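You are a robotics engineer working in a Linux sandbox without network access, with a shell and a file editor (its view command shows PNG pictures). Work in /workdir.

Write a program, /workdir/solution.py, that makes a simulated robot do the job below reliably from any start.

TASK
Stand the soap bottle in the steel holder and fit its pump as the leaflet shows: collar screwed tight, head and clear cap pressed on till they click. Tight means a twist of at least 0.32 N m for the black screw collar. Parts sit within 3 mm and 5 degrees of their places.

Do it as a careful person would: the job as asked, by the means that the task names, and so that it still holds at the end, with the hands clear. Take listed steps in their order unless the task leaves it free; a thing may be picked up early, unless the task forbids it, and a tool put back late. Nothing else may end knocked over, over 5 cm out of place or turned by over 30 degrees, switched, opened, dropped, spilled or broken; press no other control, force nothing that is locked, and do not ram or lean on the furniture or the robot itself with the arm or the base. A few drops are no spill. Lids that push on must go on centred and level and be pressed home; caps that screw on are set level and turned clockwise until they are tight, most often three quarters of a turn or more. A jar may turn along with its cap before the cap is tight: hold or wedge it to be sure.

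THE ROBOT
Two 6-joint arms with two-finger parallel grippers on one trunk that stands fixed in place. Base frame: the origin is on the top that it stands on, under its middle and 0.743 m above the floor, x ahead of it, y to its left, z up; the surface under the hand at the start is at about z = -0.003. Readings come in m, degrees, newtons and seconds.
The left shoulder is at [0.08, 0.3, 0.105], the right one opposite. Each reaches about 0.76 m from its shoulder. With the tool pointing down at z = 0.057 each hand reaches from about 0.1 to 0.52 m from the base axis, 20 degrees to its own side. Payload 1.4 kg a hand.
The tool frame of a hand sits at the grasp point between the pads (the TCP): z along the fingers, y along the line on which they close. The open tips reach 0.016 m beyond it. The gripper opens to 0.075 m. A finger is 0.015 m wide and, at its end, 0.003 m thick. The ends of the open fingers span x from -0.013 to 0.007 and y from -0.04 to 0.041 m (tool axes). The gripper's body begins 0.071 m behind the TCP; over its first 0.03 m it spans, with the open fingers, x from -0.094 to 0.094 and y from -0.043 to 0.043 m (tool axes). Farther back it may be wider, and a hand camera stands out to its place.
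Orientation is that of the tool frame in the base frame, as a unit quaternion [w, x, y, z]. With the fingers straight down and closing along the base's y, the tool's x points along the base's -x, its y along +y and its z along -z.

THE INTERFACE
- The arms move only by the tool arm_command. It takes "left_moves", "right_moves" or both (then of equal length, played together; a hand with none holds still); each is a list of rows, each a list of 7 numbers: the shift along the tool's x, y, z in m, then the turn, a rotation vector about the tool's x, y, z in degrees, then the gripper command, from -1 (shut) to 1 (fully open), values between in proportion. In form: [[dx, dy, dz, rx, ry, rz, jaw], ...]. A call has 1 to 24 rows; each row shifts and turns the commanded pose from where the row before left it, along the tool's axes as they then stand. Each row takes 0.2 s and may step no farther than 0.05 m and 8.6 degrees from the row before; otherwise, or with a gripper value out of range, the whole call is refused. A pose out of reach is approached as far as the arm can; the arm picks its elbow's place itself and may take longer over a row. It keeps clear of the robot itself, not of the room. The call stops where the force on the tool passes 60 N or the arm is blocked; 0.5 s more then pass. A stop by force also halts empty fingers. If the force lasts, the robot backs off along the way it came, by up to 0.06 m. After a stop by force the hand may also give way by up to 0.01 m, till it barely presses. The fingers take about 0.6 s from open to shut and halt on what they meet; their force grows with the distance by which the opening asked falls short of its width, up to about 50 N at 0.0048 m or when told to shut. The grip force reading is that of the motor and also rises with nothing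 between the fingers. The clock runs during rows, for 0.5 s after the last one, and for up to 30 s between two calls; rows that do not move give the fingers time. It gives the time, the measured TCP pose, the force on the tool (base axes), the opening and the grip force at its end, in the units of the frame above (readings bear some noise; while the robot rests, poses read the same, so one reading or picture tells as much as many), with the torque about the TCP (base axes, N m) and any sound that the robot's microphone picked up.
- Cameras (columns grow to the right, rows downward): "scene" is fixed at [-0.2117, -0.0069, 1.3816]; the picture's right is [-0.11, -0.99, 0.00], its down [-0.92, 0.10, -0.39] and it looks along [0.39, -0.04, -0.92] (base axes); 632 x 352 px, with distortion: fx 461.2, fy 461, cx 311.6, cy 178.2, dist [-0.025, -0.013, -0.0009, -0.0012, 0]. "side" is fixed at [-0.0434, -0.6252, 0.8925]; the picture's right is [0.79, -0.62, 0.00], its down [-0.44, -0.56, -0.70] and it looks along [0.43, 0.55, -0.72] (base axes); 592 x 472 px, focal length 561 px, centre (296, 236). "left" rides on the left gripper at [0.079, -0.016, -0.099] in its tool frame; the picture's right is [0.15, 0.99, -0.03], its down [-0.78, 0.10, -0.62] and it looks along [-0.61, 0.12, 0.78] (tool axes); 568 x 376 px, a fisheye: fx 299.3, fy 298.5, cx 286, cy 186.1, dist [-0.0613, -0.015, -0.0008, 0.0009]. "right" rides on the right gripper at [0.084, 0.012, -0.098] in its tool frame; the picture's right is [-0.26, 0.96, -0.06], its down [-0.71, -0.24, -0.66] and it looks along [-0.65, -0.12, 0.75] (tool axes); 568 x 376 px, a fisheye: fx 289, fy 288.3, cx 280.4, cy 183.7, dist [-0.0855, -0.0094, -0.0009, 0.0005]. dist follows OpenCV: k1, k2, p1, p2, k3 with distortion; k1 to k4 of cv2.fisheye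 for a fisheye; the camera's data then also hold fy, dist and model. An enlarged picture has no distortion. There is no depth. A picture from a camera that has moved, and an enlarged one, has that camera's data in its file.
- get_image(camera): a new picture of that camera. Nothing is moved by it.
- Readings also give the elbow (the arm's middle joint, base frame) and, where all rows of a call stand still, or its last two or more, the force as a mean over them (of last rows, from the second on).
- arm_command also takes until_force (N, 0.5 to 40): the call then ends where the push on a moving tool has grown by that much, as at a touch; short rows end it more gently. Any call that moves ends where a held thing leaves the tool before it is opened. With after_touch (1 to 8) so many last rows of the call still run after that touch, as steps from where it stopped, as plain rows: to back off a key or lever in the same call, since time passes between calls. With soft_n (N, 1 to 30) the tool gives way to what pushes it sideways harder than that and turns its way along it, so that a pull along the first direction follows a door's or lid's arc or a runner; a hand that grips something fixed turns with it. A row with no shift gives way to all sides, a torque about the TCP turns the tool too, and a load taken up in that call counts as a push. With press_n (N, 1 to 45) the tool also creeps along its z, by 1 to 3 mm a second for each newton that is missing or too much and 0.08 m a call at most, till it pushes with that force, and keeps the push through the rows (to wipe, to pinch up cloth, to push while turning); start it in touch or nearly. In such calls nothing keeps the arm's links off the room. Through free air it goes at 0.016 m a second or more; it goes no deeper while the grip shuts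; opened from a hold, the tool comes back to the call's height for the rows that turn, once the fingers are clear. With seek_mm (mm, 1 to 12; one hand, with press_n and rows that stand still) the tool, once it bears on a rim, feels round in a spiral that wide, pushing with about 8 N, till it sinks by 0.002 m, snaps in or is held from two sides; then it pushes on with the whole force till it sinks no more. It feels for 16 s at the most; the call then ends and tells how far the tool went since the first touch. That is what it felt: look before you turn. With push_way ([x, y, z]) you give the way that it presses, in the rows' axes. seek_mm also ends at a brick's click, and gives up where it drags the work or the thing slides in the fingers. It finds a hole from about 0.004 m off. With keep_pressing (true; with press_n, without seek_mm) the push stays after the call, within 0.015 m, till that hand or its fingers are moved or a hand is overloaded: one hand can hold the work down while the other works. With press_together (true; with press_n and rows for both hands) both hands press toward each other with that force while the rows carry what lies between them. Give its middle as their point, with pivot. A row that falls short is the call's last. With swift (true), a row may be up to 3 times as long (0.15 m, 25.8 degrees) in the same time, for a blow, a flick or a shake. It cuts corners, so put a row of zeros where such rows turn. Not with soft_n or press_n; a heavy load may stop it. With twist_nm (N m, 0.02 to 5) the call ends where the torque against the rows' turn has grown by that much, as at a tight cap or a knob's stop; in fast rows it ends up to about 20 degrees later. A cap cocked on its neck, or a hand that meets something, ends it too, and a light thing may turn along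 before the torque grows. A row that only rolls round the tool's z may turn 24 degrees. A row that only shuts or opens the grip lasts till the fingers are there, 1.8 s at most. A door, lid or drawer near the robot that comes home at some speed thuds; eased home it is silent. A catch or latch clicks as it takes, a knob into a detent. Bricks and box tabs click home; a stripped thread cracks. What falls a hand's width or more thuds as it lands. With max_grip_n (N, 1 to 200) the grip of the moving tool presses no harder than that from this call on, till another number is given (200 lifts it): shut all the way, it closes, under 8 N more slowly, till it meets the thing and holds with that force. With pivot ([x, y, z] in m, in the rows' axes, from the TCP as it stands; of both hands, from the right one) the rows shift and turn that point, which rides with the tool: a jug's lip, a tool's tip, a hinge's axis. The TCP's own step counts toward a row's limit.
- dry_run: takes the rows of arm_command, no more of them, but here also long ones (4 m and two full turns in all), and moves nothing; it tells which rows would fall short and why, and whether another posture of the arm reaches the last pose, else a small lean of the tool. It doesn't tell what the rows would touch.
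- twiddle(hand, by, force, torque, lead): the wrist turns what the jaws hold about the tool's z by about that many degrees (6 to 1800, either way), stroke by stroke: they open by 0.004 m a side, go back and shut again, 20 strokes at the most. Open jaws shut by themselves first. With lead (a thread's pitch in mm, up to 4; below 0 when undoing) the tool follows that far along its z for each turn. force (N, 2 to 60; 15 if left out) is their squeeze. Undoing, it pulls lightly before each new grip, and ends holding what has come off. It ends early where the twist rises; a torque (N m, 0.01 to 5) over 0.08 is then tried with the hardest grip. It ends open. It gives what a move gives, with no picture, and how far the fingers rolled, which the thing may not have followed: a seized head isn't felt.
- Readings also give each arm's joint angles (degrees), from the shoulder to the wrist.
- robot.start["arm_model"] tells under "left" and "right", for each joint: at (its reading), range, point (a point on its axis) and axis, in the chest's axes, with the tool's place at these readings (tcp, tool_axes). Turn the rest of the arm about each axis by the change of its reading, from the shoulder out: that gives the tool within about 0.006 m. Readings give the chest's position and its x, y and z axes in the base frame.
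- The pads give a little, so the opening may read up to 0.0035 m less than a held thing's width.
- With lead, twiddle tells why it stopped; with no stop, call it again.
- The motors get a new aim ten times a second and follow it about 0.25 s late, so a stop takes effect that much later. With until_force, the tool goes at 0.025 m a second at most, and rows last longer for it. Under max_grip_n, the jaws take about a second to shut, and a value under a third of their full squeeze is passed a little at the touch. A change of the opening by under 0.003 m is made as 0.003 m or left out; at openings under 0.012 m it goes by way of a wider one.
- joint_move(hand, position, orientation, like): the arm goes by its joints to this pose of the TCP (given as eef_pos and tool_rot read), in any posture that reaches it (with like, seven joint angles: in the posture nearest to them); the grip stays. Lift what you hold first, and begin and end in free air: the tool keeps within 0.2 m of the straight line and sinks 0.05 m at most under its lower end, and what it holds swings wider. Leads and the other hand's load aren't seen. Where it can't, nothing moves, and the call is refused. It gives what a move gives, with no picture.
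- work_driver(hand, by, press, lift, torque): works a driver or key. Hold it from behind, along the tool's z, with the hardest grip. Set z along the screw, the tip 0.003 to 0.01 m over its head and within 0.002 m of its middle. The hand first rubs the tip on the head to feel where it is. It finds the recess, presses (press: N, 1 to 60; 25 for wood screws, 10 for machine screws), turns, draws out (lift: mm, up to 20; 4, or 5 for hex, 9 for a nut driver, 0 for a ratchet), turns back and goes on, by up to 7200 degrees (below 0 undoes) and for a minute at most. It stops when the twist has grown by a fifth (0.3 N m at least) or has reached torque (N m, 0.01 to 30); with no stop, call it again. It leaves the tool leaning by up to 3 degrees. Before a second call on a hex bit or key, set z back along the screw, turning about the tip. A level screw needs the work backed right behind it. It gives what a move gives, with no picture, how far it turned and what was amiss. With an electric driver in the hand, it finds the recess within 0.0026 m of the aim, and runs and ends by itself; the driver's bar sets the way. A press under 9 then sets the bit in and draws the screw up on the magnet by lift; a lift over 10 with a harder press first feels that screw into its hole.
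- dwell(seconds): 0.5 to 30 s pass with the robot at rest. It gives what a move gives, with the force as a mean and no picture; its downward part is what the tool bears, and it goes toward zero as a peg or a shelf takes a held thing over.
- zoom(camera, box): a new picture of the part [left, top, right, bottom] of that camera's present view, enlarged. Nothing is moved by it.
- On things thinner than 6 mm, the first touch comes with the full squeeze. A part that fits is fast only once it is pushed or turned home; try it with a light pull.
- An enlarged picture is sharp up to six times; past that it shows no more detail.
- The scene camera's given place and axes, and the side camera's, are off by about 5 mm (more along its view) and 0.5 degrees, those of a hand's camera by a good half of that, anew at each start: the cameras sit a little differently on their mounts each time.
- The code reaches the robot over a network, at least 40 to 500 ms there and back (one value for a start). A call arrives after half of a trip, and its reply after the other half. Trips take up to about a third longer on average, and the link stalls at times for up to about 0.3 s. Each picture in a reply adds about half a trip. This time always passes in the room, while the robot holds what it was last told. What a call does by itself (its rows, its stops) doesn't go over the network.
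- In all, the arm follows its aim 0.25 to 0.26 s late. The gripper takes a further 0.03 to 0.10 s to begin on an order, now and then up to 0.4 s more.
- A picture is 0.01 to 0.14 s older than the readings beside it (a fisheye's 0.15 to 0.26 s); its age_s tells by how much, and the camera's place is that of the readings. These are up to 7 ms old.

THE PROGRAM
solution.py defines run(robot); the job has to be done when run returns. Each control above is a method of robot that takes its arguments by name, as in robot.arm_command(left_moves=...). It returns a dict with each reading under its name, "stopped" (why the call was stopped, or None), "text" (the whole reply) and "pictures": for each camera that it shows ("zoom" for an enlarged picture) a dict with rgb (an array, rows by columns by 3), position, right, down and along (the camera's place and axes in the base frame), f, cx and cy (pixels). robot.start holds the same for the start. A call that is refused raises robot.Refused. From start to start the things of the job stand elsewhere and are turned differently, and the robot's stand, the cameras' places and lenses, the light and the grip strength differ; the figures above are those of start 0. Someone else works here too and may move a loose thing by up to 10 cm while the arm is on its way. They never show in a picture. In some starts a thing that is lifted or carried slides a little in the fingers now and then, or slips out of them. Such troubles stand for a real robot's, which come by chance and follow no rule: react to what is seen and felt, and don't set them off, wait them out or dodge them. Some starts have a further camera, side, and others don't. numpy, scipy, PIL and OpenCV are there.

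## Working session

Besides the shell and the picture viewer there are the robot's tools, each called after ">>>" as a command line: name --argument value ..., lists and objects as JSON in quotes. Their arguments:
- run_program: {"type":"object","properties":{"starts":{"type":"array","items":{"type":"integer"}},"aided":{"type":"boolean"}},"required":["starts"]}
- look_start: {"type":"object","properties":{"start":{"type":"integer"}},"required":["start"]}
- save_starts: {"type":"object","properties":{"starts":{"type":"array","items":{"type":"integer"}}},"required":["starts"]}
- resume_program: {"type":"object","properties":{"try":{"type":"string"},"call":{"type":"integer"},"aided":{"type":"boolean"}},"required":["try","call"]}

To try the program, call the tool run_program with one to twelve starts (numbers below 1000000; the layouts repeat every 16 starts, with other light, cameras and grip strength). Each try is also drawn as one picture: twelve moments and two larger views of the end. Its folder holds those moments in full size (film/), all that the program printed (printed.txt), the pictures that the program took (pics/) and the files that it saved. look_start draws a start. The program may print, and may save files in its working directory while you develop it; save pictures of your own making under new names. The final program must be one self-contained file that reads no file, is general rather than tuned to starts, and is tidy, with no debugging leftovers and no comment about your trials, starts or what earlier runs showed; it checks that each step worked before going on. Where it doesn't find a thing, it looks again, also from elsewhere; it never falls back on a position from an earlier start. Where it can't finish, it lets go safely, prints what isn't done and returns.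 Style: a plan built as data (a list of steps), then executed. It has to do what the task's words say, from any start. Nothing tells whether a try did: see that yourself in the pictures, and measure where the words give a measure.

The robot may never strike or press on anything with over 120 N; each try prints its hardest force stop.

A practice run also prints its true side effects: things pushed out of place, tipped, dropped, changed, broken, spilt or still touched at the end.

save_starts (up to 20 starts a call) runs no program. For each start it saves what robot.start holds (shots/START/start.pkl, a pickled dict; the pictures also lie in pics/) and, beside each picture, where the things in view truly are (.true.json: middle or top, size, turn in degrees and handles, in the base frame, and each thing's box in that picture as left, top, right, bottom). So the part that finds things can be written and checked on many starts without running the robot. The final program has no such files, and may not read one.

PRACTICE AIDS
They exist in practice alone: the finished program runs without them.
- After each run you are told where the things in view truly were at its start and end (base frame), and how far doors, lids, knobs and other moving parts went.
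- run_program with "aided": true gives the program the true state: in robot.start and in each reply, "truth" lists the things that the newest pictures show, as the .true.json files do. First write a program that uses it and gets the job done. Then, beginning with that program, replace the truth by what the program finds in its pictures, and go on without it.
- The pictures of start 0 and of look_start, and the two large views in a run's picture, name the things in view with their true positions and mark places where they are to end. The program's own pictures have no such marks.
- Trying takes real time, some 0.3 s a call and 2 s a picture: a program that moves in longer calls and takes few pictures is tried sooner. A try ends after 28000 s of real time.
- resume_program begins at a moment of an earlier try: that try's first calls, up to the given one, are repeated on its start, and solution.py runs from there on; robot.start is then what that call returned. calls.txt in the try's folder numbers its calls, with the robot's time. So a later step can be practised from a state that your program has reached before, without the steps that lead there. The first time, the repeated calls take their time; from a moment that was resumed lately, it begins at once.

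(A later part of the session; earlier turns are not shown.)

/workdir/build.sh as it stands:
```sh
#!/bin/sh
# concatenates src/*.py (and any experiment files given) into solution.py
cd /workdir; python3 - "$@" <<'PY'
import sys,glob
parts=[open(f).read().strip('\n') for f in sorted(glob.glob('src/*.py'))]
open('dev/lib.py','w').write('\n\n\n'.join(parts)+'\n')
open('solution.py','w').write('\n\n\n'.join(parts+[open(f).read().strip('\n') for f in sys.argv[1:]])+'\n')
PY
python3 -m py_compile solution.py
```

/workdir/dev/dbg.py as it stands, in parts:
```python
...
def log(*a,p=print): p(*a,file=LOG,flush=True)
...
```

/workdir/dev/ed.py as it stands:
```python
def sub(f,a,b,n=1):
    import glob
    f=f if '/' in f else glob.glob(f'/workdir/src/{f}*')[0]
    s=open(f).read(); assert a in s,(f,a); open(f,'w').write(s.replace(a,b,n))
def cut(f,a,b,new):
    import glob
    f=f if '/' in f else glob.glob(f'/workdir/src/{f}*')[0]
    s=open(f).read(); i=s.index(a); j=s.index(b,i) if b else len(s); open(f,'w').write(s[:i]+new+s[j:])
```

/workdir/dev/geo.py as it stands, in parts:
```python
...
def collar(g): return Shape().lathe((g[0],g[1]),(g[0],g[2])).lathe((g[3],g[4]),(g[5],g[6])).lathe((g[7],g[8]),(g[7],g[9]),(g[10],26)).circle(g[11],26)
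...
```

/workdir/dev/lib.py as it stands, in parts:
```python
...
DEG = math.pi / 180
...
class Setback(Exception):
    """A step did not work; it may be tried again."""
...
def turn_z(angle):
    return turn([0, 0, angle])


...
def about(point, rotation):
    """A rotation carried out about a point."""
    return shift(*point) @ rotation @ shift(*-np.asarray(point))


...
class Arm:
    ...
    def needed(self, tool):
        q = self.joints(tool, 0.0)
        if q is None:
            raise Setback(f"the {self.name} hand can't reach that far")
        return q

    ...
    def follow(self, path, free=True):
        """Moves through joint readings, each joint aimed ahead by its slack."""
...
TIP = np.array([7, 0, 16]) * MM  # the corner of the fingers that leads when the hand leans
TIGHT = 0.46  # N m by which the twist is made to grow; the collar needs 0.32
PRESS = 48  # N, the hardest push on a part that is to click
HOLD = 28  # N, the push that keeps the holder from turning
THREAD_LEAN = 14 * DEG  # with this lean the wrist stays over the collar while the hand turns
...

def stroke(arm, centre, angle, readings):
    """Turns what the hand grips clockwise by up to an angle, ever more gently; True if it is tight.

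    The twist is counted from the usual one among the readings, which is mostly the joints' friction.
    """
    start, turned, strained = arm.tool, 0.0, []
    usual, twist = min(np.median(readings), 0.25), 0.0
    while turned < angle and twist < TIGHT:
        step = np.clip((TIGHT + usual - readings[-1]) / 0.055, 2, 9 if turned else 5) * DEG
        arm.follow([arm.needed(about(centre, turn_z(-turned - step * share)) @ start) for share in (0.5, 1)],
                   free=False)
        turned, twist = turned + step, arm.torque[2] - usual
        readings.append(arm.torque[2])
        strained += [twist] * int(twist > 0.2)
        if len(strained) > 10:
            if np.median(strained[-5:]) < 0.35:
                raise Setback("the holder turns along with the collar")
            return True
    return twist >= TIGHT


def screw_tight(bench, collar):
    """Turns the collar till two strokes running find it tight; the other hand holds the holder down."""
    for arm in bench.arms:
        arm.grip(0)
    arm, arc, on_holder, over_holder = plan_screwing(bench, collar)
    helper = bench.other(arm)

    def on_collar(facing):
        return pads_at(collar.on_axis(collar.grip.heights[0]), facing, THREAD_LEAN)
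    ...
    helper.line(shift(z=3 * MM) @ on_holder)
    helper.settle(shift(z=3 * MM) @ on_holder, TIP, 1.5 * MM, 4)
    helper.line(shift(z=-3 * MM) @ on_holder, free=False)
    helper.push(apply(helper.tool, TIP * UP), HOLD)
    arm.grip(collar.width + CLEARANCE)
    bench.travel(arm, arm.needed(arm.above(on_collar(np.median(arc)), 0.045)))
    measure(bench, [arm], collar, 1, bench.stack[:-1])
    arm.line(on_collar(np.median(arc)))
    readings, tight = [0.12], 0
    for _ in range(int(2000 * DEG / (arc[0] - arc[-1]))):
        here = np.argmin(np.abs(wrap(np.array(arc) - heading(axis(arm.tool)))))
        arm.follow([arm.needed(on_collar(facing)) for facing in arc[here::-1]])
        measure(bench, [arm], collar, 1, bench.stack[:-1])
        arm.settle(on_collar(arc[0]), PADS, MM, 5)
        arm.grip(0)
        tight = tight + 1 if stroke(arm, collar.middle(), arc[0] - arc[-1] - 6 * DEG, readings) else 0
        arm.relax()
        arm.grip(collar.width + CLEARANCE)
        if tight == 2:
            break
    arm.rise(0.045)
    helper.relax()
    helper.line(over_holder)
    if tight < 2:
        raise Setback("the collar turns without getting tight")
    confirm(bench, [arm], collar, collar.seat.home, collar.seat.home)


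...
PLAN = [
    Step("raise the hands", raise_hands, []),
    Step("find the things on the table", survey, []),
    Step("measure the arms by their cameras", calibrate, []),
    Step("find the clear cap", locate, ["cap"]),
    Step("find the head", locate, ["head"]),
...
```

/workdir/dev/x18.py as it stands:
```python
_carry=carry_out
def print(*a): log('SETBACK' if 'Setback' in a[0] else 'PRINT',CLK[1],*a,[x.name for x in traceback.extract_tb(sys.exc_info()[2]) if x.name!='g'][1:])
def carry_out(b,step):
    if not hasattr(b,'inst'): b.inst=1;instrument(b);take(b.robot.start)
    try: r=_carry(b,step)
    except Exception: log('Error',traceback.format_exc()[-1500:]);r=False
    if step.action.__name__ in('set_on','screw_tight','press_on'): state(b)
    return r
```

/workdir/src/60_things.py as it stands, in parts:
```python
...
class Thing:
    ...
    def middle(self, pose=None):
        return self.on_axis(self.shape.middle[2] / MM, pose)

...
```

```bash
cd /workdir && cat src/55_arm.py
```

```text
# ---------------------------------------------------------------- arms

class Chain:
    """Kinematics of one arm. Joints: base, shoulder, elbow, wrist pitch, wrist swing, roll."""

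    SHOULDER, UPPER, FORE, FORE_RISE, WRIST = 0.02, 0.264, 0.245, 0.06, 0.074
    TOOL = shift(0.1663, 0, -0.044) @ turn_y(90 * DEG)
    LOW = np.array([-145, -55, -68, -87, -87, -117]) * DEG
    HIGH = np.array([145, 118, 85, 87, 87, 117]) * DEG
    RAISED = np.array([0, -32, -4, 83, 0, 0]) * DEG

    def __init__(self, start, name):
        points = np.array(start["arm_model"][name]["point"]) + start["chest position"]
        self.base = np.r_[points[0, :2], points[1, 2]]

    def frames(self, q):
        """The poses of shoulder, elbow, wrist, hand and tool."""
        shoulder = at(self.base, turn_z(q[0])) @ at([self.SHOULDER, 0, 0], turn_y(q[1]))
        elbow = shoulder @ at([0, 0, self.UPPER], turn_y(q[2]))
        wrist = elbow @ at([self.FORE, 0, self.FORE_RISE], turn_y(q[3]))
        hand = wrist @ at([self.WRIST, 0, 0], turn_z(q[4]))
        return shoulder, elbow, wrist, hand, hand @ turn_x(q[5]) @ self.TOOL

    def tool(self, q):
        return self.frames(q)[-1]

    def joints(self, tool):
        """The joint angles for a tool pose, limits aside, or None if it is too far."""
        hand = tool @ inv(self.TOOL)
        reach = place(hand) - self.base
        base = heading(reach)
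        local = turn_z(-base) @ hand
        swing = math.asin(np.clip(local[1, 0], -1, 1))
        pitch = wrap(math.atan2(-local[2, 0], local[0, 0]) - 1) + 1
        rolled = turn_z(-swing) @ turn_y(-pitch) @ local
        x = math.hypot(*reach[:2]) - self.SHOULDER - self.WRIST * math.cos(pitch)
        z = reach[2] + self.WRIST * math.sin(pitch)
        fore = math.hypot(self.FORE, self.FORE_RISE)
        cosine = (x * x + z * z - self.UPPER ** 2 - fore ** 2) / (2 * self.UPPER * fore)
        if abs(cosine) > 1:
            return None
        bend = math.acos(cosine)
        shoulder = math.atan2(x, z) - math.atan2(fore * math.sin(bend), self.UPPER + fore * cosine)
        elbow = bend - math.atan2(self.FORE, self.FORE_RISE)
        return np.array([base, shoulder, elbow, pitch - shoulder - elbow, swing,
                         math.atan2(rolled[2, 1], rolled[1, 1])])


class Arm:
    """One arm, moved by true tool poses: the joints' offsets and friction are allowed for."""

    SLACK = np.array([0.3, 0.6, 0.45, 0.47, 0.5, 0.5]) * DEG  # how far a joint trails its aim
    STIFFNESS = np.array([80, 80, 80, 10, 10, 10])  # N m for each radian that it trails
    STRAIN = 23 * DEG  # how far a joint may trail before the arm counts as blocked
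    WIDEST = 0.075
    ROWS = 24

    def __init__(self, robot, name):
        self.robot, self.name = robot, name
        self.chain = Chain(robot.start, name)
        eye = robot.start["pictures"]["scene"]["position"]
        swing = 40 if name == "left" else np.interp(eye[1], (-0.35, -0.15), (-90, -40))
        self.parked = Chain.RAISED + [swing * DEG, 0, 0, 0, 0, 0]  # out of the scene camera's way
        self.offset = np.zeros(6)  # true joint angles less their readings
        self.drift = np.eye(4)  # what the offsets leave over, about the present posture
        self.mishaps = []  # postures in which the present step went wrong
        self.width = self.WIDEST
        self.load = None  # the thing in the fingers
        self.hold = None  # its pose in the tool's frame
        self.source = None  # and the pose that it was taken from
        self.note(robot.start)
        self.aim = self.q.copy()
        self.lens = robot.start["pictures"][name]
        self.mount = inv(self.chain.tool(self.q)) @ camera_pose(self.lens)
        self.links, self.hand, self.finger = link_shapes(), hand_shape(self.mount), finger_shape()

    def note(self, reply):
        """Takes over the readings of a reply."""
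        read = shift(*reply[self.name + "_eef_pos"])
        read[:3, :3] = Rotation.from_quat(np.roll(reply[self.name + "_tool_rot"], -1)).as_matrix()
        self.q = self.chain.joints(read)
        self.opening = reply[self.name + "_opening"]
        self.force = np.array(reply[self.name + "_wrist_force"])
        self.torque = np.array(reply[self.name + "_ft_torque"])
        self.clicked = "snap" in (reply.get("heard") or "")
        if self.clicked and self.load:
            self.load.clicked = self.load.stuck = True

    @property
    def tool(self):
        return self.tool_at(self.q)

    def tool_at(self, q):
        return self.drift @ self.chain.tool(q + self.offset)

    def bodies(self, q, opening):
        """Upper arm, forearm, wrist, hand and the two fingers."""
        frames = [self.drift @ frame for frame in self.chain.frames(q + self.offset)]
        return [*map(Body, self.links, frames), Body(self.hand, frames[-1]),
                *both_fingers(self.finger, frames[-1], opening)]

    def bearing(self, point):
        return heading(point - self.chain.base)

    def joints(self, tool, margin=1.0 * DEG):
        """The joint readings at a true tool pose, or None if it is out of reach."""
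        q = self.chain.joints(inv(self.drift) @ tool)
        if q is None:
            return None
        q -= self.offset
        return q if np.all((q > Chain.LOW + margin) & (q < Chain.HIGH - margin)) else None

    def needed(self, tool):
        q = self.joints(tool, 0.0)
        if q is None:
            raise Setback(f"the {self.name} hand can't reach that far")
        return q

    def distrust(self, q):
        """How much has gone wrong about a posture: 1 for each mishap right there."""
        return sum(max(1 - norm(q - other) / (30 * DEG), 0) for other in self.mishaps)

    @property
    def away(self):
        """Whether the arm is anywhere but parked."""
        return np.abs(self.parked - self.q).max() > 3 * DEG

    @property
    def gripping(self):
        """Whether something keeps the fingers from closing as far as they are told."""
        return self.opening > self.width + 4 * MM

    def rows(self, aims):
        """Joint aims as the argument of a call."""
        jaw = float(np.clip(2 * self.width / self.WIDEST - 1, -1, 1))
        poses = [self.chain.tool(q) for q in (self.aim, *aims)]
        steps = [to_steps(inv(a) @ b) for a, b in zip(poses, poses[1:])]
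        return {self.name + "_moves": [[*step[:3].round(6).tolist(), *(step[3:] / DEG).round(4).tolist(), jaw]
                                       for step in steps]}

    def play(self, aims, free=True, **options):
        """Moves through joint aims. `free`: they end with nothing pushing on the hand.

        A soft load may seem to leave the fingers as it gives; if it is still there, the move goes on.
        """
        aims, alarms = np.clip(aims, Chain.LOW, Chain.HIGH), 0
        while len(aims):
            aims = np.vstack([self.spaced(start, end, 1.38) for start, end in zip([self.aim, *aims], aims)])
            batch, opening = aims[:self.ROWS], self.opening
            reply = self.robot.arm_command(**self.rows(batch), **options)
            self.note(reply)
            stop = reply["stopped"] or "out of reach" * ("out of reach" in reply["text"])
            self.aim = self.q.copy() if stop else batch[-1]
            aims = aims[np.argmin(norm(batch - self.q, axis=1)) if stop else self.ROWS:]
            alarms += bool(stop)
            if self.load and not (self.gripping and self.opening > 0.75 * opening):
                raise Setback(f"the {self.load.name} has slipped")
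            if stop and ("left the tool" not in stop or alarms > 4):
                raise Setback(f"the {self.name} arm: {stop}")
        if free:
            self.aim = self.q + np.clip(self.aim - self.q, -1.2 * self.SLACK, 1.2 * self.SLACK)

    def follow(self, path, free=True):
        """Moves through joint readings, each joint aimed ahead by its slack."""
        aims, lead, last = [], self.aim - self.q, self.q
        for q in path:
            lead = np.clip(lead + 3 * (q - last), -0.85 * self.SLACK, 0.85 * self.SLACK)
            aims.append(q + lead)
            last = q
        self.play(aims, free)

    def spaced(self, start, end, pace=1.0):
        """Joint readings from start (left out) to end, a row apart at the given share of full pace."""
        poses = [self.chain.tool(q) for q in np.linspace(start, end, 7)]
        steps = np.array([to_steps(inv(a) @ b) for a, b in zip(poses, poses[1:])])
        rows = max(norm(steps[:, :3], axis=1).max() / 0.034, norm(steps[:, 3:], axis=1).max() / 0.1)
        return np.linspace(start, end, int(6 * rows / pace) + 2)[1:]

    def line(self, tool, step=6 * MM, free=True):
        """Moves straight to a true tool pose, by a step a row."""
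        self.follow([self.needed(pose) for pose in straight(self.tool, tool, step, 4 * DEG)], free)

    def above(self, tool, height):
        """The pose that high over a tool pose, leant outward only as far as it must be."""
        goal = shift(z=height) @ tool
        sideways = np.cross(unit((place(goal) - self.chain.base) * [1, 1, 0]), UP)
        leant = (about(place(goal), turn(sideways * lean * DEG)) @ goal for lean in range(0, 40, 2))
        return next((pose for pose in leant if self.joints(pose) is not None), goal)

    def rise(self, height):
        self.line(self.above(self.tool, height))

    def settle(self, tool, point=(0, 0, 0), within=0.6 * MM, tries=10):
        """Nudges the joints till a point of the tool is where the pose `tool` puts it."""
        goal = self.needed(tool)
        eager = np.full(6, 0.55)
        for nudges in range(tries):
            miss = (apply(tool, point) - apply(self.tool, point)) * [1, 1, 0.5]
            if norm(miss) < within and norm(to_steps(inv(self.tool) @ tool)[3:]) < 0.8 * DEG:
                break
            if nudges > 1 and norm(miss) > 7 * MM:
                raise Setback(f"something is in the way of the {self.name} hand")
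            before, error = self.q, goal - self.q
            wanted = np.abs(error) > np.array([0.04, 0.06, 0.06, 0.08, 0.1, 0.25]) * DEG
            self.play([self.q + wanted * (error + np.sign(error) * eager * self.SLACK)])
            stuck = wanted & ((self.q - before) * np.sign(error) < 0.3 * np.abs(error))
            passed = wanted & ((goal - self.q) * np.sign(error) < -0.05 * DEG)
            eager = np.clip(eager + 0.2 * stuck - 0.2 * passed, 0.3, 1.6)

    def give(self, q, point):
        """How far each joint trails its aim for each newton with which a point of the hand bears down."""
        local = apply(inv(self.tool_at(q)), point)
        drops = [point[2] - apply(self.tool_at(q + nudge), local)[2] for nudge in 1e-5 * np.eye(6)]
        return np.divide(drops, 1e-5 * self.STIFFNESS)

    def strength(self, q, point):
        """The hardest push that may be asked there: neither a joint nor the hand may trail too far."""
        give = self.give(q, point)
        return self.STRAIN / max(np.abs(give).max(), 2.4 * give ** 2 @ self.STIFFNESS)

    def push(self, point, force):
        """Bears down on a point, more and more, up to about a force or till something clicks.

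        Where the hand twists under the load, it is steered back.
        """
        start, give, twist = self.tool, self.give(self.q, point), 0.0
        most = min(1.3 * force, self.strength(self.q, point))
        while most > 12 and "fall short" in self.robot.dry_run(**self.rows([self.q + most * give]))["text"]:
            most *= 0.9
        for asked in np.linspace(0, most, int(most / 5) + 2)[1:]:
            twist += 0.7 * to_steps(self.tool @ inv(start))[5]
            q = self.joints(about(point, turn_z(-np.clip(twist, -6 * DEG, 6 * DEG))) @ start, -math.pi)
            try:
                self.play([q + (asked - less) * give for less in (2.5, 0, 0)], free=False)
            except Setback:
                if self.clicked or asked < 12:
                    break
                return self.push(point, 0.65 * asked)
            if self.clicked or self.force[2] > force + 4:
                break
        return self.clicked

    def relax(self):
        """Takes the force out of the joints where they stand."""
        for _ in range(2):
            self.play(self.spaced(self.aim, self.q, 0.5), free=False)

    def grip(self, width, force=200):
        self.width = min(width, self.WIDEST)
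        if abs(self.width - self.opening) > MM:
            self.play([self.aim], max_grip_n=force)

    def view(self, point, radius):
        """An enlarged picture of a ball about a point."""
        camera = self.tool @ self.mount
        fingers = both_fingers(self.finger, inv(self.mount), self.opening)
        return View(zoom_on(self.robot, self.name, self.lens, camera, point, radius), camera,
                    [(finger, 0.8 * MM) for finger in fingers])
```

```bash
cd /workdir && for d in runs/058_* runs/059_* runs/065_* runs/067_* runs/068_*; do [ -f $d/log.txt ] || continue; echo "$(basename $d | sed 's/_start/_/') $(grep ' screw ' $d/log.txt | head -1 | awk '{print $2,$4}') $(grep 'push [0-9]* 28' $d/log.txt | head -1 | sed 's/.*F//; s/  */ /g' ) | $(grep 'stroke' $d/log.txt | grep True | sed 's/ *stroke [0-9]* True//; s/ F .*//' | awk '{s="";for(i=(NF>9?NF-8:1);i<=NF;i++)s=s" "$i; printf "%s /", s}')"; done
```

```text
058_100 right 114  [-1.8 4.7 20.2] |  10 5 8 13 9 16 36 50 65 / 49 52 71 /
058_101 left 168  [-4. 2.3 24.8] |  7 10 12 11 9 12 10 52 56 / 36 76 /
058_102 left 96  [ 1.4 -2.7 27.3] |  10 14 48 68 / 70 /
058_103 right 66  [-3.9 5.4 26.5] |  12 17 13 49 42 45 50 55 64 / 50 39 60 /
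058_94 right 96  [-0.1 -1.6 29.1] |  7 7 9 6 11 6 9 37 57 / 55 57 /
058_95 right 96  [ 2.4 0.5 23.4] |  9 8 12 12 7 10 25 56 63 / 67 /
058_96 right 72  [-1.8 -0.5 29.6] |  9 14 12 13 13 10 19 59 / 66 /
058_97 right 84  [ 0.6 1.9 29.1] |  8 45 42 47 67 / 60 /
058_98 right 84  [ 3.7 -0.6 32.3] |  11 9 17 59 / 69 /
058_99 right 102  [-1. -0.4 27. ] |  13 21 43 57 / 68 /
059_104 left 144  [-1.7 1.8 27.7] |  6 10 11 8 9 39 56 56 65 / 69 /
059_105 right 78  [-1.2 -3.3 23.2] |  13 16 15 15 21 68 / 67 /
059_106 left 180  [ 3.4 -2.5 24.5] |  7 8 11 11 11 44 47 54 67 / 82 /
059_107 right 72  [-0.6 -0.7 25.3] |  36 54 70 / 60 /
059_108 left 180  [-3.2 -1. 26. ] |  15 7 14 13 14 8 40 51 76 / 91 /
059_109 left 168  [-2.6 2.4 25. ] |  8 10 12 13 12 8 12 18 60 / 64 /
059_110 right 96  [ 1.3 1. 30.5] |  7 9 10 9 10 24 28 56 77 / 79 /
059_111 right 96  [-1.6 -3.8 23.7] |  5 5 10 12 11 7 11 48 57 / 73 /
059_112 right 72  [-0.9 -2. 26.8] |  37 56 / 72 /
059_113 right 84  [ 4.2 -1.3 24.3] |  63 / 102 /
065_120 left 144  [-1.6 0.9 28.6] |  10 15 6 11 -1 13 32 68 / 33 42 72 /
065_124 left 180  [ 1.4 0.1 24.6] |  15 5 12 9 6 11 6 51 65 / 21 65 /
065_125 left 168  [-1.5 -0.1 29.5] |  6 13 12 8 11 7 31 51 62 / 23 64 /
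065_126 297 done:  | 
065_127 right 96  [ 1.2 5. 25.1] |  12 12 10 12 10 16 14 42 66 / 36 68 /
065_128 right 72  [-1.4 1. 28.1] |  8 12 28 48 62 / 25 77 /
065_129 right 84  [ 0.5 2.1 26.8] |  13 7 19 51 56 63 / 18 82 /
065_131 right 102  [-6.1 3.8 30.2] |  10 14 35 34 60 / 32 65 /
065_137 right 78  [-0.8 0.5 22.5] |  9 12 3 14 28 51 78 / 17 80 /
065_152 left 144  [-0.6 2.1 24.6] |  11 18 13 10 18 28 45 57 67 / 22 57 60 /
067_124 left 180  [ 0.8 0. 25.2] |  10 15 7 8 14 10 10 20 65 / 26 56 /
067_126 right 90  [-1.5 4.2 31.2] |  9 12 8 31 43 46 45 62 / 24 70 /
067_132 right 108  [ 0.6 4.1 21.2] |  11 13 33 51 47 67 / 10 65 /
067_133 left 60  [-4.1 -0.7 29.9] |  15 42 56 / 27 39 74 /
067_134 left 84  [ 1.3 -1.6 26.1] |  9 21 56 56 80 / 12 101 /
067_135 right 72  [-1.2 2.5 25. ] |  9 11 15 11 26 33 66 / 26 85 /
067_138 left 180  [ 1. -2.3 27.5] |  9 11 12 9 6 15 36 56 / 20 67 /
067_139 right 78  [-1.3 0.1 22.7] |  10 5 11 9 11 28 42 55 87 / 20 74 /
067_140 left 180  [ 1.3 0. 24.5] |  10 11 9 9 10 5 32 53 67 / 18 71 /
067_142 right 96  [-0.6 2.9 29.9] |  13 -2 13 13 9 11 22 53 59 / 28 72 /
068_124 left 180  [ 1.9 -0.7 24.6] |  12 7 11 8 6 6 16 49 59 / 18 61 /
068_141 left 168  [-4. 1.1 26.4] |  10 10 9 15 13 12 12 24 56 / 6 72 /
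068_143 right 96  [ 0.9 -0.9 23.6] |  6 4 7 10 3 10 11 20 60 / 22 71 /
068_144 right 72  [-1.3 0.7 28.8] |  9 13 18 39 61 / 11 77 /
068_145 right 96  [ 0.2 0. 26.9] |  10 4 10 14 19 10 13 32 62 / 20 74 /
068_146 right 78  [ 2.8 -0.9 31.2] |  7 8 21 51 61 / 28 84 /
068_147 right 96  [ 0.2 1.5 30.2] |  6 7 11 12 12 26 56 52 57 / 12 72 /
068_148 right 108  [ 0.7 3.1 19.6] |  10 13 10 10 15 30 69 / 26 105 /
068_149 left 54  [ 2.2 2.1 27.3] |  8 9 9 5 20 40 69 / 10 65 /
068_156 left 168  [ 2.2 -1.1 25.6] |  8 14 11 14 30 40 63 / 28 72 /
```

```bash
cd /workdir && cat src/85_grasp.py | sed -n 150,262p; grep -n "def locate_stack" -A28 src/82_inspect.py; grep -n "def measure" -A45 src/82_inspect.py; cat dev/x27.py; cat dev/ed.py; sed -n 815,880p runs/069_start151/calls.txt | awk '{printf "%s:%s%s ", $1,$2,($4=="zoom"?"Z":($4=="dry_run"?"D":""))}'
```

```text
def plan_rest(bench, arm, part, tilt):
    """The tool pose at which to rest a held part with a tilt, if it can be so that the next grasp gets on."""
    ways, tried = ways_to_rest(bench, arm, part, arm.hold, tilt, free_spots(bench, arm, part)), []
    for _, tool in itertools.islice(distinct(ways, 40, 25), 20):
        pose = tool @ arm.hold
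        along = math.cos(tilt) * UP + math.sin(tilt) * unit(axis(pose) * [1, 1, 0])
        settled = about(part.middle(pose), align(axis(pose), along)) @ pose
        part.pose = shift(z=part.heights(pose)[0] - part.heights(settled)[0]) @ settled
        if any(best_grasp(bench, arm, part, then) is not None for then in next_tilts(part)[:-1]):
            return tool
        tried.append(tool)
    if not tried:
        raise Setback(f"there is no place to stand the {part.name} up")
    return tried[0]


def pick(bench, arm, part, tool):
    """Comes down on a part, following it by eye, grips it and lifts it."""
    grip, width = part.grip, part.width
    heights = [0.04] * int(part.heights()[1] - tool[2, 3] > 0.02) + [0.02, 0, 0]
    arm.grip(width + CLEARANCE)
    bench.travel(arm, arm.needed(arm.above(tool, heights[0] + 0.025)))
    for height in heights:
        before = part.pose
        measure(bench, [arm], part, 0.05)
        tool = part.pose @ inv(before) @ tool
        if norm(place(tool) + height * UP - place(arm.tool)) > 4 * MM:
            arm.line(shift(z=height) @ tool)
    arm.settle(tool, PADS, MM, 5)
    arm.grip(0, grip.force)
    if not 0.78 * width < arm.opening < width + 6 * MM:
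        raise Setback(f"the fingers did not close on the {part.name}")
    arm.load, arm.hold, arm.source = part, inv(arm.tool) @ part.pose, part.pose
    arm.rise(grip.lift * MM)
    measure(bench, [arm], part, 4)


def let_go(arm, lift):
    part, arm.load = arm.load, None
    arm.relax()
    part.pose = arm.tool @ arm.hold
    arm.grip(max(arm.opening, part.width) + CLEARANCE)
    arm.rise(lift)


def put_down(bench, arm, tool, lift):
    bench.travel(arm, arm.needed(shift(z=lift) @ tool))
    arm.line(shift(z=-3 * MM) @ tool, 4 * MM, free=False)
    let_go(arm, 0.04)


def fetch(bench, part):
    """Takes a located part so that it can be seated, standing it up first if need be: the arm."""
    for _ in range(5):
        arm, tool, tilt = plan_grasp(bench, part)
        pick(bench, arm, part, tool)
        if tilt is None:
            return arm
        put_down(bench, arm, plan_rest(bench, arm, part, tilt), 0.04)
        locate(bench, part)
    raise Setback(f"the {part.name} won't stand up")


def put_back(bench, arm):
    """Puts a hand's load where it was taken from, or else on any free spot."""
    part = arm.load
    with contextlib.suppress(Setback):
        measure(bench, [arm], part, 4)
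    lift, spots = part.grip.lift * MM, free_spots(bench, arm, part)
    ways = [choices(bench, arm, [(0, arm.source @ inv(arm.hold))], lift, part.width, [part], DEG)]
    ways += [ways_to_rest(bench, arm, part, arm.hold, tilt * DEG, spots)
             for tilt in ((0, 90, 180) if part.stands else (90, 70))]
    for height, options in zip((lift, 0.04, 0.04, 0.04), ways):
        for _, tool in options:
            return put_down(bench, arm, tool, height)
    raise Setback(f"there is no place to put the {part.name} down")


def sort_out_load(bench, arm):
    """Relaxes an arm and opens its hand, unless that holds a part which would fall."""
    with contextlib.suppress(Setback):
        arm.relax()
    if part := arm.load:
        part.pose = arm.tool @ arm.hold
        beside, above, *_ = misfit(bench, part, part.seat.rest)
        if not arm.gripping:
            arm.load, part.pose = None, seat_pose(bench, part, part.seat.rest, 0) if beside < 0.02 else None
        elif part.stuck or max(beside, above) < 3 * MM and part.seat.push < 10:
            arm.load = None
    if arm.gripping and not arm.load:
        arm.grip(arm.opening + CLEARANCE)


def stand_down(bench):
    """After a setback: frees both hands, puts down what they hold and parks them."""
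    for arm in bench.arms:
        if arm.away:
            arm.mishaps.append(arm.q)
        sort_out_load(bench, arm)
    for arm in sorted(bench.arms, key=lambda arm: -arm.tool[2, 3]):
        with contextlib.suppress(Setback):
            for _ in range(6):
                if bench.room(arm, arm.q, bench.obstacles(arm), laden=True) < 0.012:
                    arm.rise(0.025)
    for arm in bench.arms:
        if arm.load:
            bench.park(bench.other(arm))
            put_back(bench, arm)
    bench.park(*bench.arms)
146:def locate_stack(bench):
147-    """Finds the holder anew, with all that stands in it."""
148-    holder, things = bench.stack[0], bench.things
149-    whole = Thing(holder.name, joined([thing.body() for thing in bench.stack]), holder.colour,
150-                  holder.rough_rests, holder.fine_rests)
151-    whole.pose, whole.size = holder.pose, holder.size
152-    bench.things = {thing.name: thing for thing in (*things.values(), whole) if thing not in bench.stack}
153-    try:
154-        locate(bench, whole)
155-    finally:
156-        bench.things = things
157-    turned = turn_z(wrap(heading(axis(inv(holder.pose) @ whole.pose, 0)), 90 * DEG))
158-    moved = shift(*(whole.middle() - whole.middle(holder.pose))[:2]) @ about(place(holder.pose), turned)
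159-    for thing in bench.stack:
160-        thing.pose = moved @ thing.pose
161-
162-
163-def slips(arm, pose):
164-    """Poses to which a held part may have come by sliding down between the pads or swinging about them."""
165-    pads, closing = apply(arm.tool, PADS), axis(arm.tool, 1)
166-    return [about(pads, turn(closing * swing * DEG)) @ shift(z=-drop * MM) @ pose
167-            for drop in range(0, 49, 8) for swing in (-14, 0, 14)]
168-
169-
170-def measure(bench, arms, part, tilt, stack=()):
171-    """Measures a part that is in or under the first of the hands, with the stack if it is over it."""
172-    def best_fit(starts):
173-        return max((lay(views, cameras, part, pose, [*doubts(3, tilt)[:5], 4 * DEG], stack)
174-                    for cameras, pose in starts), key=lambda result: result[0].support)
170:def measure(bench, arms, part, tilt, stack=()):
171-    """Measures a part that is in or under the first of the hands, with the stack if it is over it."""
172-    def best_fit(starts):
173-        return max((lay(views, cameras, part, pose, [*doubts(3, tilt)[:5], 4 * DEG], stack)
174-                    for cameras, pose in starts), key=lambda result: result[0].support)
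175-    arm, subjects = arms[0], [part, *stack]
176-    if arm.load is part:
177-        part.pose = arm.tool @ arm.hold
178-    point = (part.middle() + stack[-1].top) / 2 if stack else part.middle()
179-    radius = norm(part.middle() - point) + min(part.shape.radius, 0.05) + 0.016
180-    views = [bench.view(viewer, point, radius, subjects) for viewer in arms]
181-    starts = [([view.pose for view in views], part.pose)]
182-    if stack:
183-        for view in views:
184-            correct(view, stack, point)
185-        starts.append(([view.pose for view in views],
186-                       views[0].pose @ inv(arm.mount) @ arm.hold if arm.load is part else part.pose))
187-    cameras, expected = starts[-1]
188-    match, poses = best_fit([*starts, (cameras, slide_over(views, part, expected, 0.012)[1])])
189-    if arm.load is part and match.scores[:, 0].mean() < 0.42:
190-        slipped = best_fit((cameras, pose) for pose in slips(arm, expected))
191-        if slipped[0].support > match.support + 1:
192-            match, poses = slipped
193-    seen = match.scores.max(axis=0)
194-    if seen[0] < 0.3 or stack and seen[1:].max() < 0.35:
195-        raise Setback(f"the {part.name if seen[0] < 0.3 else stack[-1].name} isn't seen where it should be")
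196-    for viewer, camera in zip(arms, poses if stack else ()):
197-        viewer.drift = camera @ inv(viewer.tool @ viewer.mount) @ viewer.drift
198-    for thing, pose in zip(subjects, poses[len(arms):]):
199-        thing.pose = pose
200-    if arm.load is part:
201-        arm.hold = inv(arm.tool) @ part.pose
FROM={'105':('059_start105/state109',6,7),'112':('059_start112/state652',13,15),'106':('059_start106/state'+__import__('re').search(r'== set_on pump \[[\d.]+, (\d+)',open('/workdir/runs/059_start106/log.txt').read())[1],7,8)}
def run(robot):
    import os
    k=os.getcwd().split('start')[-1];path,first,last=FROM[k]
    b=restore(robot,path);b.inst=1
    if k=='106':
        for n in('rack','pump'): b.things[n].pose=shift(-.045,.055)@b.things[n].pose
    for step in PLAN[first:last]:
        if not carry_out(b,step): break
def sub(f,a,b,n=1):
    import glob
    f=f if '/' in f else glob.glob(f'/workdir/src/{f}*')[0]
    s=open(f).read(); assert a in s,(f,a); open(f,'w').write(s.replace(a,b,n))
def cut(f,a,b,new):
    import glob
    f=f if '/' in f else glob.glob(f'/workdir/src/{f}*')[0]
    s=open(f).read(); i=s.index(a); j=s.index(b,i) if b else len(s); open(f,'w').write(s[:i]+new+s[j:])
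815:1479.4 816:1480.9 817:1481.4Z 818:1483.4 819:1484.6 820:1485.9 821:1487.3 822:1487.8D 823:1489.4 824:1491.0 825:1492.6 826:1494.2 827:1495.9 828:1497.5 829:1500.1 830:1504.9 831:1507.3 832:1507.8Z 833:1510.9 834:1512.9 835:1513.4Z 836:1515.2 837:1516.5 838:1517.7 839:1518.9 840:1520.1 841:1521.5 842:1522.9 843:1524.4 844:1525.8 845:1527.3 846:1528.5 847:1530.3 848:1531.7 849:1532.2Z 850:1534.0 851:1535.3 852:1537.2 853:1538.6 854:1540.0 855:1541.4 856:1542.8 857:1544.0 858:1546.3 859:1549.0 860:1552.0 861:1553.2 862:1555.1 863:1555.6Z 864:1563.8 865:1565.3 866:1570.9 867:1572.3 868:1576.1 869:1576.6Z 870:1581.1 871:1581.6Z 872:1596.2 873:1599.7 874:1601.1 875:1601.6Z 876:1604.6 877:1609.5 878:1611.3 879:1611.8Z 880:1620.2 
```

```bash
cd /workdir && grep -n "clicked\|stuck" src/60_things.py && cp -r src data/src_run069 && python3 - <<'E'
import sys; sys.path.insert(0,'dev')
from ed import *
sub('88','''TIGHT = 0.46  # N m by which the twist is made to grow; the collar needs 0.32
''','''TIGHT = 0.46  # N m by which the twist is made to grow; the collar needs 0.32
ENOUGH = 0.35  # N m that will do where the holder can't be held against more
''')
cut('88','def stroke(','def screw_tight','''def stroke(arm, centre, angle, readings):
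    """Turns what the hand grips clockwise by up to an angle, ever more gently.

    Gives whether it is tight, and whether the twist has ceased to grow, as when the holder turns along.
    The twist is counted from the usual one among the readings, which is mostly the joints' friction.
    """
    start, turned, strained = arm.tool, 0.0, []
    usual, twist = np.median([reading for reading in readings if reading < 0.3]), 0.0
    while turned < angle and twist < TIGHT:
        if len(strained) > 6:
            return np.median(strained[-5:]) >= ENOUGH, True
        step = np.clip((TIGHT + usual - readings[-1]) / 0.055, 2, 9 if turned else 5) * DEG
        arm.follow([arm.needed(about(centre, turn_z(-turned - step * share)) @ start) for share in (0.5, 1)],
                   free=False)
        turned, twist = turned + step, arm.torque[2] - usual
        readings.append(arm.torque[2])
        strained += [twist] * int(twist > 0.2)
    return twist >= TIGHT, False


''')
sub('88','''    readings, tight = [0.12], 0
''','''    readings, sliding = [0.12], False
''')
sub('88','''        tight = tight + 1 if stroke(arm, collar.middle(), arc[0] - arc[-1] - 6 * DEG, readings) else 0
''','''        tight, sliding = stroke(arm, collar.middle(), arc[0] - arc[-1] - 6 * DEG, readings)
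        collar.tight = collar.tight + 1 if tight else 0
''')
sub('88','''        if tight == 2:
''','''        if collar.tight >= 2 or sliding:
''')
sub('88','''    if tight < 2:
        raise Setback("the collar turns without getting tight")
''','''    if collar.tight < 2:
        raise Setback("the holder turns along" if sliding else "the collar turns without getting tight")
''')
E
sed -n '/^class Thing/,/def body/p' src/60_things.py
```

```text
44:        self.clicked = False
45:        self.stuck = False  # pushed on so hard that pulling at it would lift the bottle
class Thing:
    """A thing on the table: its shape, its colour, the ways it can rest, and where it is."""

    def __init__(self, name, shape, colour, rough_rests, fine_rests, rare_rests=()):
        """The colour is told from the table's, in logarithms. Rare rests show only from nearby."""
        self.name, self.shape, self.colour = name, shape, colour
        self.rough_rests, self.fine_rests, self.rare_rests = rough_rests, fine_rests, list(rare_rests)
        self.grip, self.seat = GRIPS.get(name, [None])[0], SEATS.get(name)
        self.stands = any(axis(rest)[2] > 0.9 for rest in fine_rests)
        self.pose, self.size = None, np.eye(4)
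        self.not_at = []  # places at which it seemed to be from afar, but isn't
        self.clicked = False
        self.stuck = False  # pushed on so hard that pulling at it would lift the bottle

    def body(self, pose=None):
```

```bash
cd /workdir && python3 - <<'E'
import sys; sys.path.insert(0,'dev')
from ed import *
sub('60','''        self.stuck = False  # pushed on so hard that pulling at it would lift the bottle
''','''        self.stuck = False  # pushed on so hard that pulling at it would lift the bottle
        self.tight = 0  # how many strokes running have found it screwed tight
''')
E
cat > dev/x29.py <<'E'
_screw=screw_tight;_N=[0]
def screw_tight(bench,collar):
    import os
    global HOLD
    weak={'145':(10,28),'146':(15,15,28),'148':(13,28),'141':(14,14,28)}.get(os.getcwd().split('start')[-1],(28,))
    HOLD=weak[min(_N[0],len(weak)-1)];_N[0]+=1;log(' HOLD',HOLD)
    return _screw(bench,collar)
del PLAN[11:]
E
./build.sh dev/dbg.py dev/x18.py dev/x29.py && awk 'length>110' dev/lib.py | wc -l
```

```text
0
```

>>> run_program --starts '[151,145,146,148,141]' --aided true

```text
start 151: the program ran to its end; ended at 1107 s after 634 calls; force stops 0; side effects: none; picture: runs/070_start151/film.png
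truly, at the start (base frame, m): steel holder middle [0.361, -0.139, 0.013], turned 38.0 degrees; hand soap bottle middle [0.356, 0.115, 0.056], turned 127.0 degrees; foaming pump middle [0.351, 0.181, 0.075], turned -14.0 degrees; black screw collar middle [0.34, -0.281, 0.018], turned 177.0 degrees; white pump head middle [0.428, -0.333, 0.008], turned -151.0 degrees; clear cap middle [0.249, -0.304, 0.024], turned -20.0 degrees; cap board middle [0.318, -0.336, 0.002], turned -84.0 degrees; bottle board middle [0.317, 0.141, 0.05], turned -77.0 degrees; pump leaflet middle [0.556, -0.378, 0.123], turned -86.0 degrees
truly, at the end (base frame, m): steel holder middle [0.361, -0.139, 0.013], turned 38.0 degrees; hand soap bottle middle [0.361, -0.139, 0.059], turned 126.0 degrees; foaming pump middle [0.361, -0.14, 0.082], turned -48.0 degrees; black screw collar middle [0.361, -0.139, 0.11], turned -39.0 degrees; white pump head middle [0.428, -0.333, 0.008], turned -151.0 degrees; clear cap middle [0.249, -0.304, 0.024], turned -20.0 degrees; bottle board middle [0.317, 0.141, 0.05], turned -77.0 degrees; cap board middle [0.318, -0.336, 0.002], turned -84.0 degrees; pump leaflet middle [0.556, -0.378, 0.123], turned -86.0 degrees

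start 145: the program ran to its end; ended at 816 s after 582 calls; force stops 0; side effects: none; picture: runs/070_start145/film.png
truly, at the start (base frame, m): steel holder middle [0.336, -0.064, 0.015], turned -175.0 degrees; hand soap bottle middle [0.396, 0.092, 0.06], turned -167.0 degrees; foaming pump middle [0.414, 0.184, 0.08], turned 6.0 degrees; black screw collar middle [0.387, -0.196, 0.02], turned 173.0 degrees; white pump head middle [0.217, -0.164, 0.01], turned -117.0 degrees; clear cap middle [0.258, -0.29, 0.026], turned 170.0 degrees; cap board middle [0.339, -0.243, 0.003], turned -95.0 degrees; bottle board middle [0.37, 0.152, 0.054], turned -92.0 degrees; pump leaflet middle [0.55, -0.424, 0.126], turned -87.0 degrees
truly, at the end (base frame, m): steel holder middle [0.329, -0.073, 0.015], turned 159.0 degrees; hand soap bottle middle [0.329, -0.074, 0.063], turned 159.0 degrees; foaming pump middle [0.328, -0.073, 0.087], turned -56.0 degrees; black screw collar middle [0.329, -0.074, 0.116], turned 71.0 degrees; white pump head middle [0.217, -0.164, 0.01], turned -117.0 degrees; clear cap middle [0.257, -0.294, 0.026], turned -104.0 degrees; cap board middle [0.339, -0.243, 0.003], turned -95.0 degrees; pump leaflet middle [0.55, -0.424, 0.126], turned -87.0 degrees; bottle board middle [0.37, 0.152, 0.054], turned -92.0 degrees

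start 146: the program ran to its end; ended at 759 s after 586 calls; force stops 0; side effects: none; picture: runs/070_start146/film.png
truly, at the start (base frame, m): steel holder middle [0.351, -0.006, 0.006], turned -74.0 degrees; hand soap bottle middle [0.336, 0.203, 0.05], turned 54.0 degrees; foaming pump middle [0.416, 0.17, 0.069], turned -89.0 degrees; black screw collar middle [0.237, -0.155, 0.007], turned -178.0 degrees; white pump head middle [0.324, -0.214, 0.009], turned 141.0 degrees; clear cap middle [0.194, -0.177, 0.009], turned 75.0 degrees; cap board middle [0.293, -0.261, -0.005], turned -121.0 degrees; bottle board middle [0.369, 0.145, 0.044], turned -100.0 degrees; pump leaflet middle [0.563, -0.413, 0.114], turned -98.0 degrees
truly, at the end (base frame, m): steel holder middle [0.351, -0.007, 0.006], turned -76.0 degrees; hand soap bottle middle [0.351, -0.007, 0.052], turned 13.0 degrees; foaming pump middle [0.352, -0.007, 0.076], turned -113.0 degrees; black screw collar middle [0.351, -0.007, 0.104], turned 105.0 degrees; white pump head middle [0.262, -0.237, 0.009], turned 144.0 degrees; clear cap middle [0.191, -0.184, 0.009], turned 75.0 degrees; bottle board middle [0.368, 0.145, 0.044], turned -100.0 degrees; cap board middle [0.293, -0.261, -0.005], turned -121.0 degrees

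start 148: the program ran to its end; ended at 739 s after 527 calls; force stops 0; side effects: none; picture: runs/070_start148/film.png
truly, at the start (base frame, m): steel holder middle [0.254, -0.098, 0.007], turned -3.0 degrees; hand soap bottle middle [0.34, 0.076, 0.052], turned -168.0 degrees; foaming pump middle [0.287, 0.14, 0.071], turned 82.0 degrees; black screw collar middle [0.253, -0.311, 0.012], turned -106.0 degrees; white pump head middle [0.283, -0.347, 0.01], turned 135.0 degrees; clear cap middle [0.34, -0.309, 0.018], turned 85.0 degrees; pump leaflet middle [0.507, -0.356, 0.128], turned -91.0 degrees; cap board middle [0.282, -0.344, -0.005], turned -91.0 degrees; bottle board middle [0.259, 0.093, 0.045], turned -68.0 degrees
truly, at the end (base frame, m): steel holder middle [0.254, -0.098, 0.007], turned -3.0 degrees; hand soap bottle middle [0.254, -0.098, 0.055], turned 175.0 degrees; foaming pump middle [0.254, -0.098, 0.079], turned 50.0 degrees; black screw collar middle [0.254, -0.098, 0.108], turned -87.0 degrees; white pump head middle [0.283, -0.347, 0.01], turned 135.0 degrees; clear cap middle [0.336, -0.308, 0.017], turned 174.0 degrees; cap board middle [0.282, -0.344, -0.005], turned -91.0 degrees; pump leaflet middle [0.507, -0.356, 0.128], turned -91.0 degrees; bottle board middle [0.259, 0.094, 0.045], turned -68.0 degrees

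start 141: the program ran to its end; ended at 803 s after 534 calls; force stops 0; side effects: none; picture: runs/070_start141/film.png
truly, at the start (base frame, m): steel holder middle [0.266, 0.004, 0.01], turned -128.0 degrees; hand soap bottle middle [0.265, 0.292, 0.056], turned 135.0 degrees; foaming pump middle [0.323, 0.283, 0.076], turned 116.0 degrees; black screw collar middle [0.268, -0.084, 0.007], turned 178.0 degrees; white pump head middle [0.194, -0.214, 0.012], turned 90.0 degrees; clear cap middle [0.441, -0.21, 0.013], turned -9.0 degrees; bottle board middle [0.28, 0.246, 0.049], turned -88.0 degrees; pump leaflet middle [0.562, -0.222, 0.12], turned -84.0 degrees; cap board middle [0.28, -0.191, -0.002], turned -96.0 degrees
truly, at the end (base frame, m): steel holder middle [0.266, 0.004, 0.01], turned -128.0 degrees; hand soap bottle middle [0.266, 0.005, 0.059], turned -40.0 degrees; foaming pump middle [0.267, 0.005, 0.084], turned 63.0 degrees; black screw collar middle [0.266, 0.005, 0.114], turned 106.0 degrees; white pump head middle [0.194, -0.214, 0.012], turned 90.0 degrees; clear cap middle [0.441, -0.21, 0.013], turned -9.0 degrees; bottle board middle [0.28, 0.246, 0.049], turned -87.0 degrees; cap board middle [0.28, -0.191, -0.002], turned -96.0 degrees; pump leaflet middle [0.562, -0.222, 0.12], turned -84.0 degrees
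```

```bash
cd /workdir && for s in 151 145 146 148 141; do echo "-- $s"; sed -n '/== screw_tight/,$p' runs/070_start$s/log.txt | grep -E "HOLD|SETBACK|Error|push|TRUE| screw |stroke.*True" | sed 's/np\.//g' | cut -c1-170; done
```

```text
-- 151
 HOLD 28
 screw right arc 66 helper [-72.  41.   7.  -0.  57.  47.]
  push 359 28  F [-0.1  3.7 26.5]
  stroke 602 (True_, False) 10 12 44 46 50 56 62 F [4.6 0.7 1.4]
  stroke 612 (True_, False) 16 55 55 74 F [ 2.1 -0.9 -1.1]
TRUE holder[ 361 -139   13] y38 t0 bottle[ 0  0 46] y126 t0 pump[ 0 -1 69] y-48 t0 collar[ 0  0 97] y-39 t0 head[  67 -194   -5] y-151 t0 cap[-112 -165   11] y-20 t90
-- 145
 HOLD 10
 screw right arc 96 helper [-58.  20.  53. -45.  18.  79.]
  push 354 10  F [ 0.8  0.2 11.9]
  stroke 545 (True_, False) 9 10 11 11 13 10 12 13 15 47 46 56 56 55 53 63 F [ 0.5 -3.1 -1.2]
  stroke 564 (True_, True) 4 54 52 52 55 50 56 56 F [ 0.2 -2.3  0. ]
TRUE holder[329 -73  15] y159 t0 bottle[ 0 -1 48] y159 t0 pump[-1  0 72] y-56 t0 collar[  0  -1 101] y71 t0 head[-112  -91   -5] y-117 t0 cap[ -72 -221   11] y-104 t89
-- 146
 HOLD 15
 screw left arc 84 helper [ 36.  15.  63. -54.  24.  77.]
  push 365 15  F [ 0.7  1.8 15. ]
  stroke 552 (True_, False) 4 7 5 7 4 25 49 60 F [ 2.9 -4.5  1.8]
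  stroke 565 (True_, False) 11 67 F [ 2.5 -5.   2.5]
TRUE holder[351  -7   6] y-76 t0 bottle[ 0  0 46] y13 t0 pump[ 1  0 70] y-113 t0 collar[ 0  0 98] y105 t0 head[ -89 -230    3] y144 t0 cap[-160 -177    3] y75 t90
-- 148
 HOLD 13
 screw right arc 96 helper [-81.  19.  52. -44.  41.  66.]
  push 328 13  F [-0.9  2.5 17.1]
  stroke 493 (True_, False) 10 32 57 F [4.4 1.1 0.1]
  stroke 504 (True_, False) 30 76 F [5.3 0.8 1.9]
TRUE holder[254 -98   7] y-3 t0 bottle[ 0  0 48] y175 t0 pump[ 0  0 72] y50 t0 collar[  0   0 101] y-87 t0 head[  29 -249    3] y135 t0 cap[  82 -210   10] y174 t90
-- 141
 HOLD 14
 screw left arc 168 helper [ 32.  13.  55. -17.  59.  46.]
  push 360 14  F [-1.1 -0.3 18.4]
  stroke 504 (True_, False) 5 10 13 8 10 10 10 12 6 8 27 54 72 F [-2.4  0.6 -2.2]
  stroke 513 (True_, False) 26 73 F [ 2.6 -6.3  3.6]
TRUE holder[266   4  10] y-128 t0 bottle[ 0  1 49] y-40 t0 pump[ 1  1 74] y63 t0 collar[  0   1 104] y106 t0 head[ -72 -218    2] y90 t0 cap[ 175 -214    3] y-9 t90
```

```bash
cd /workdir && ./build.sh && awk 'length>110' solution.py | wc -l && grep -c -i -E "pickle|open\(|imwrite|dbg|truth|debug|getcwd" solution.py; cp solution.py data/solution_071.py; diff data/solution_069.py solution.py | wc -l; python3 -m pyflakes solution.py 2>&1 | head
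```

```text
0
0
44
python3.13: No module named pyflakes
```

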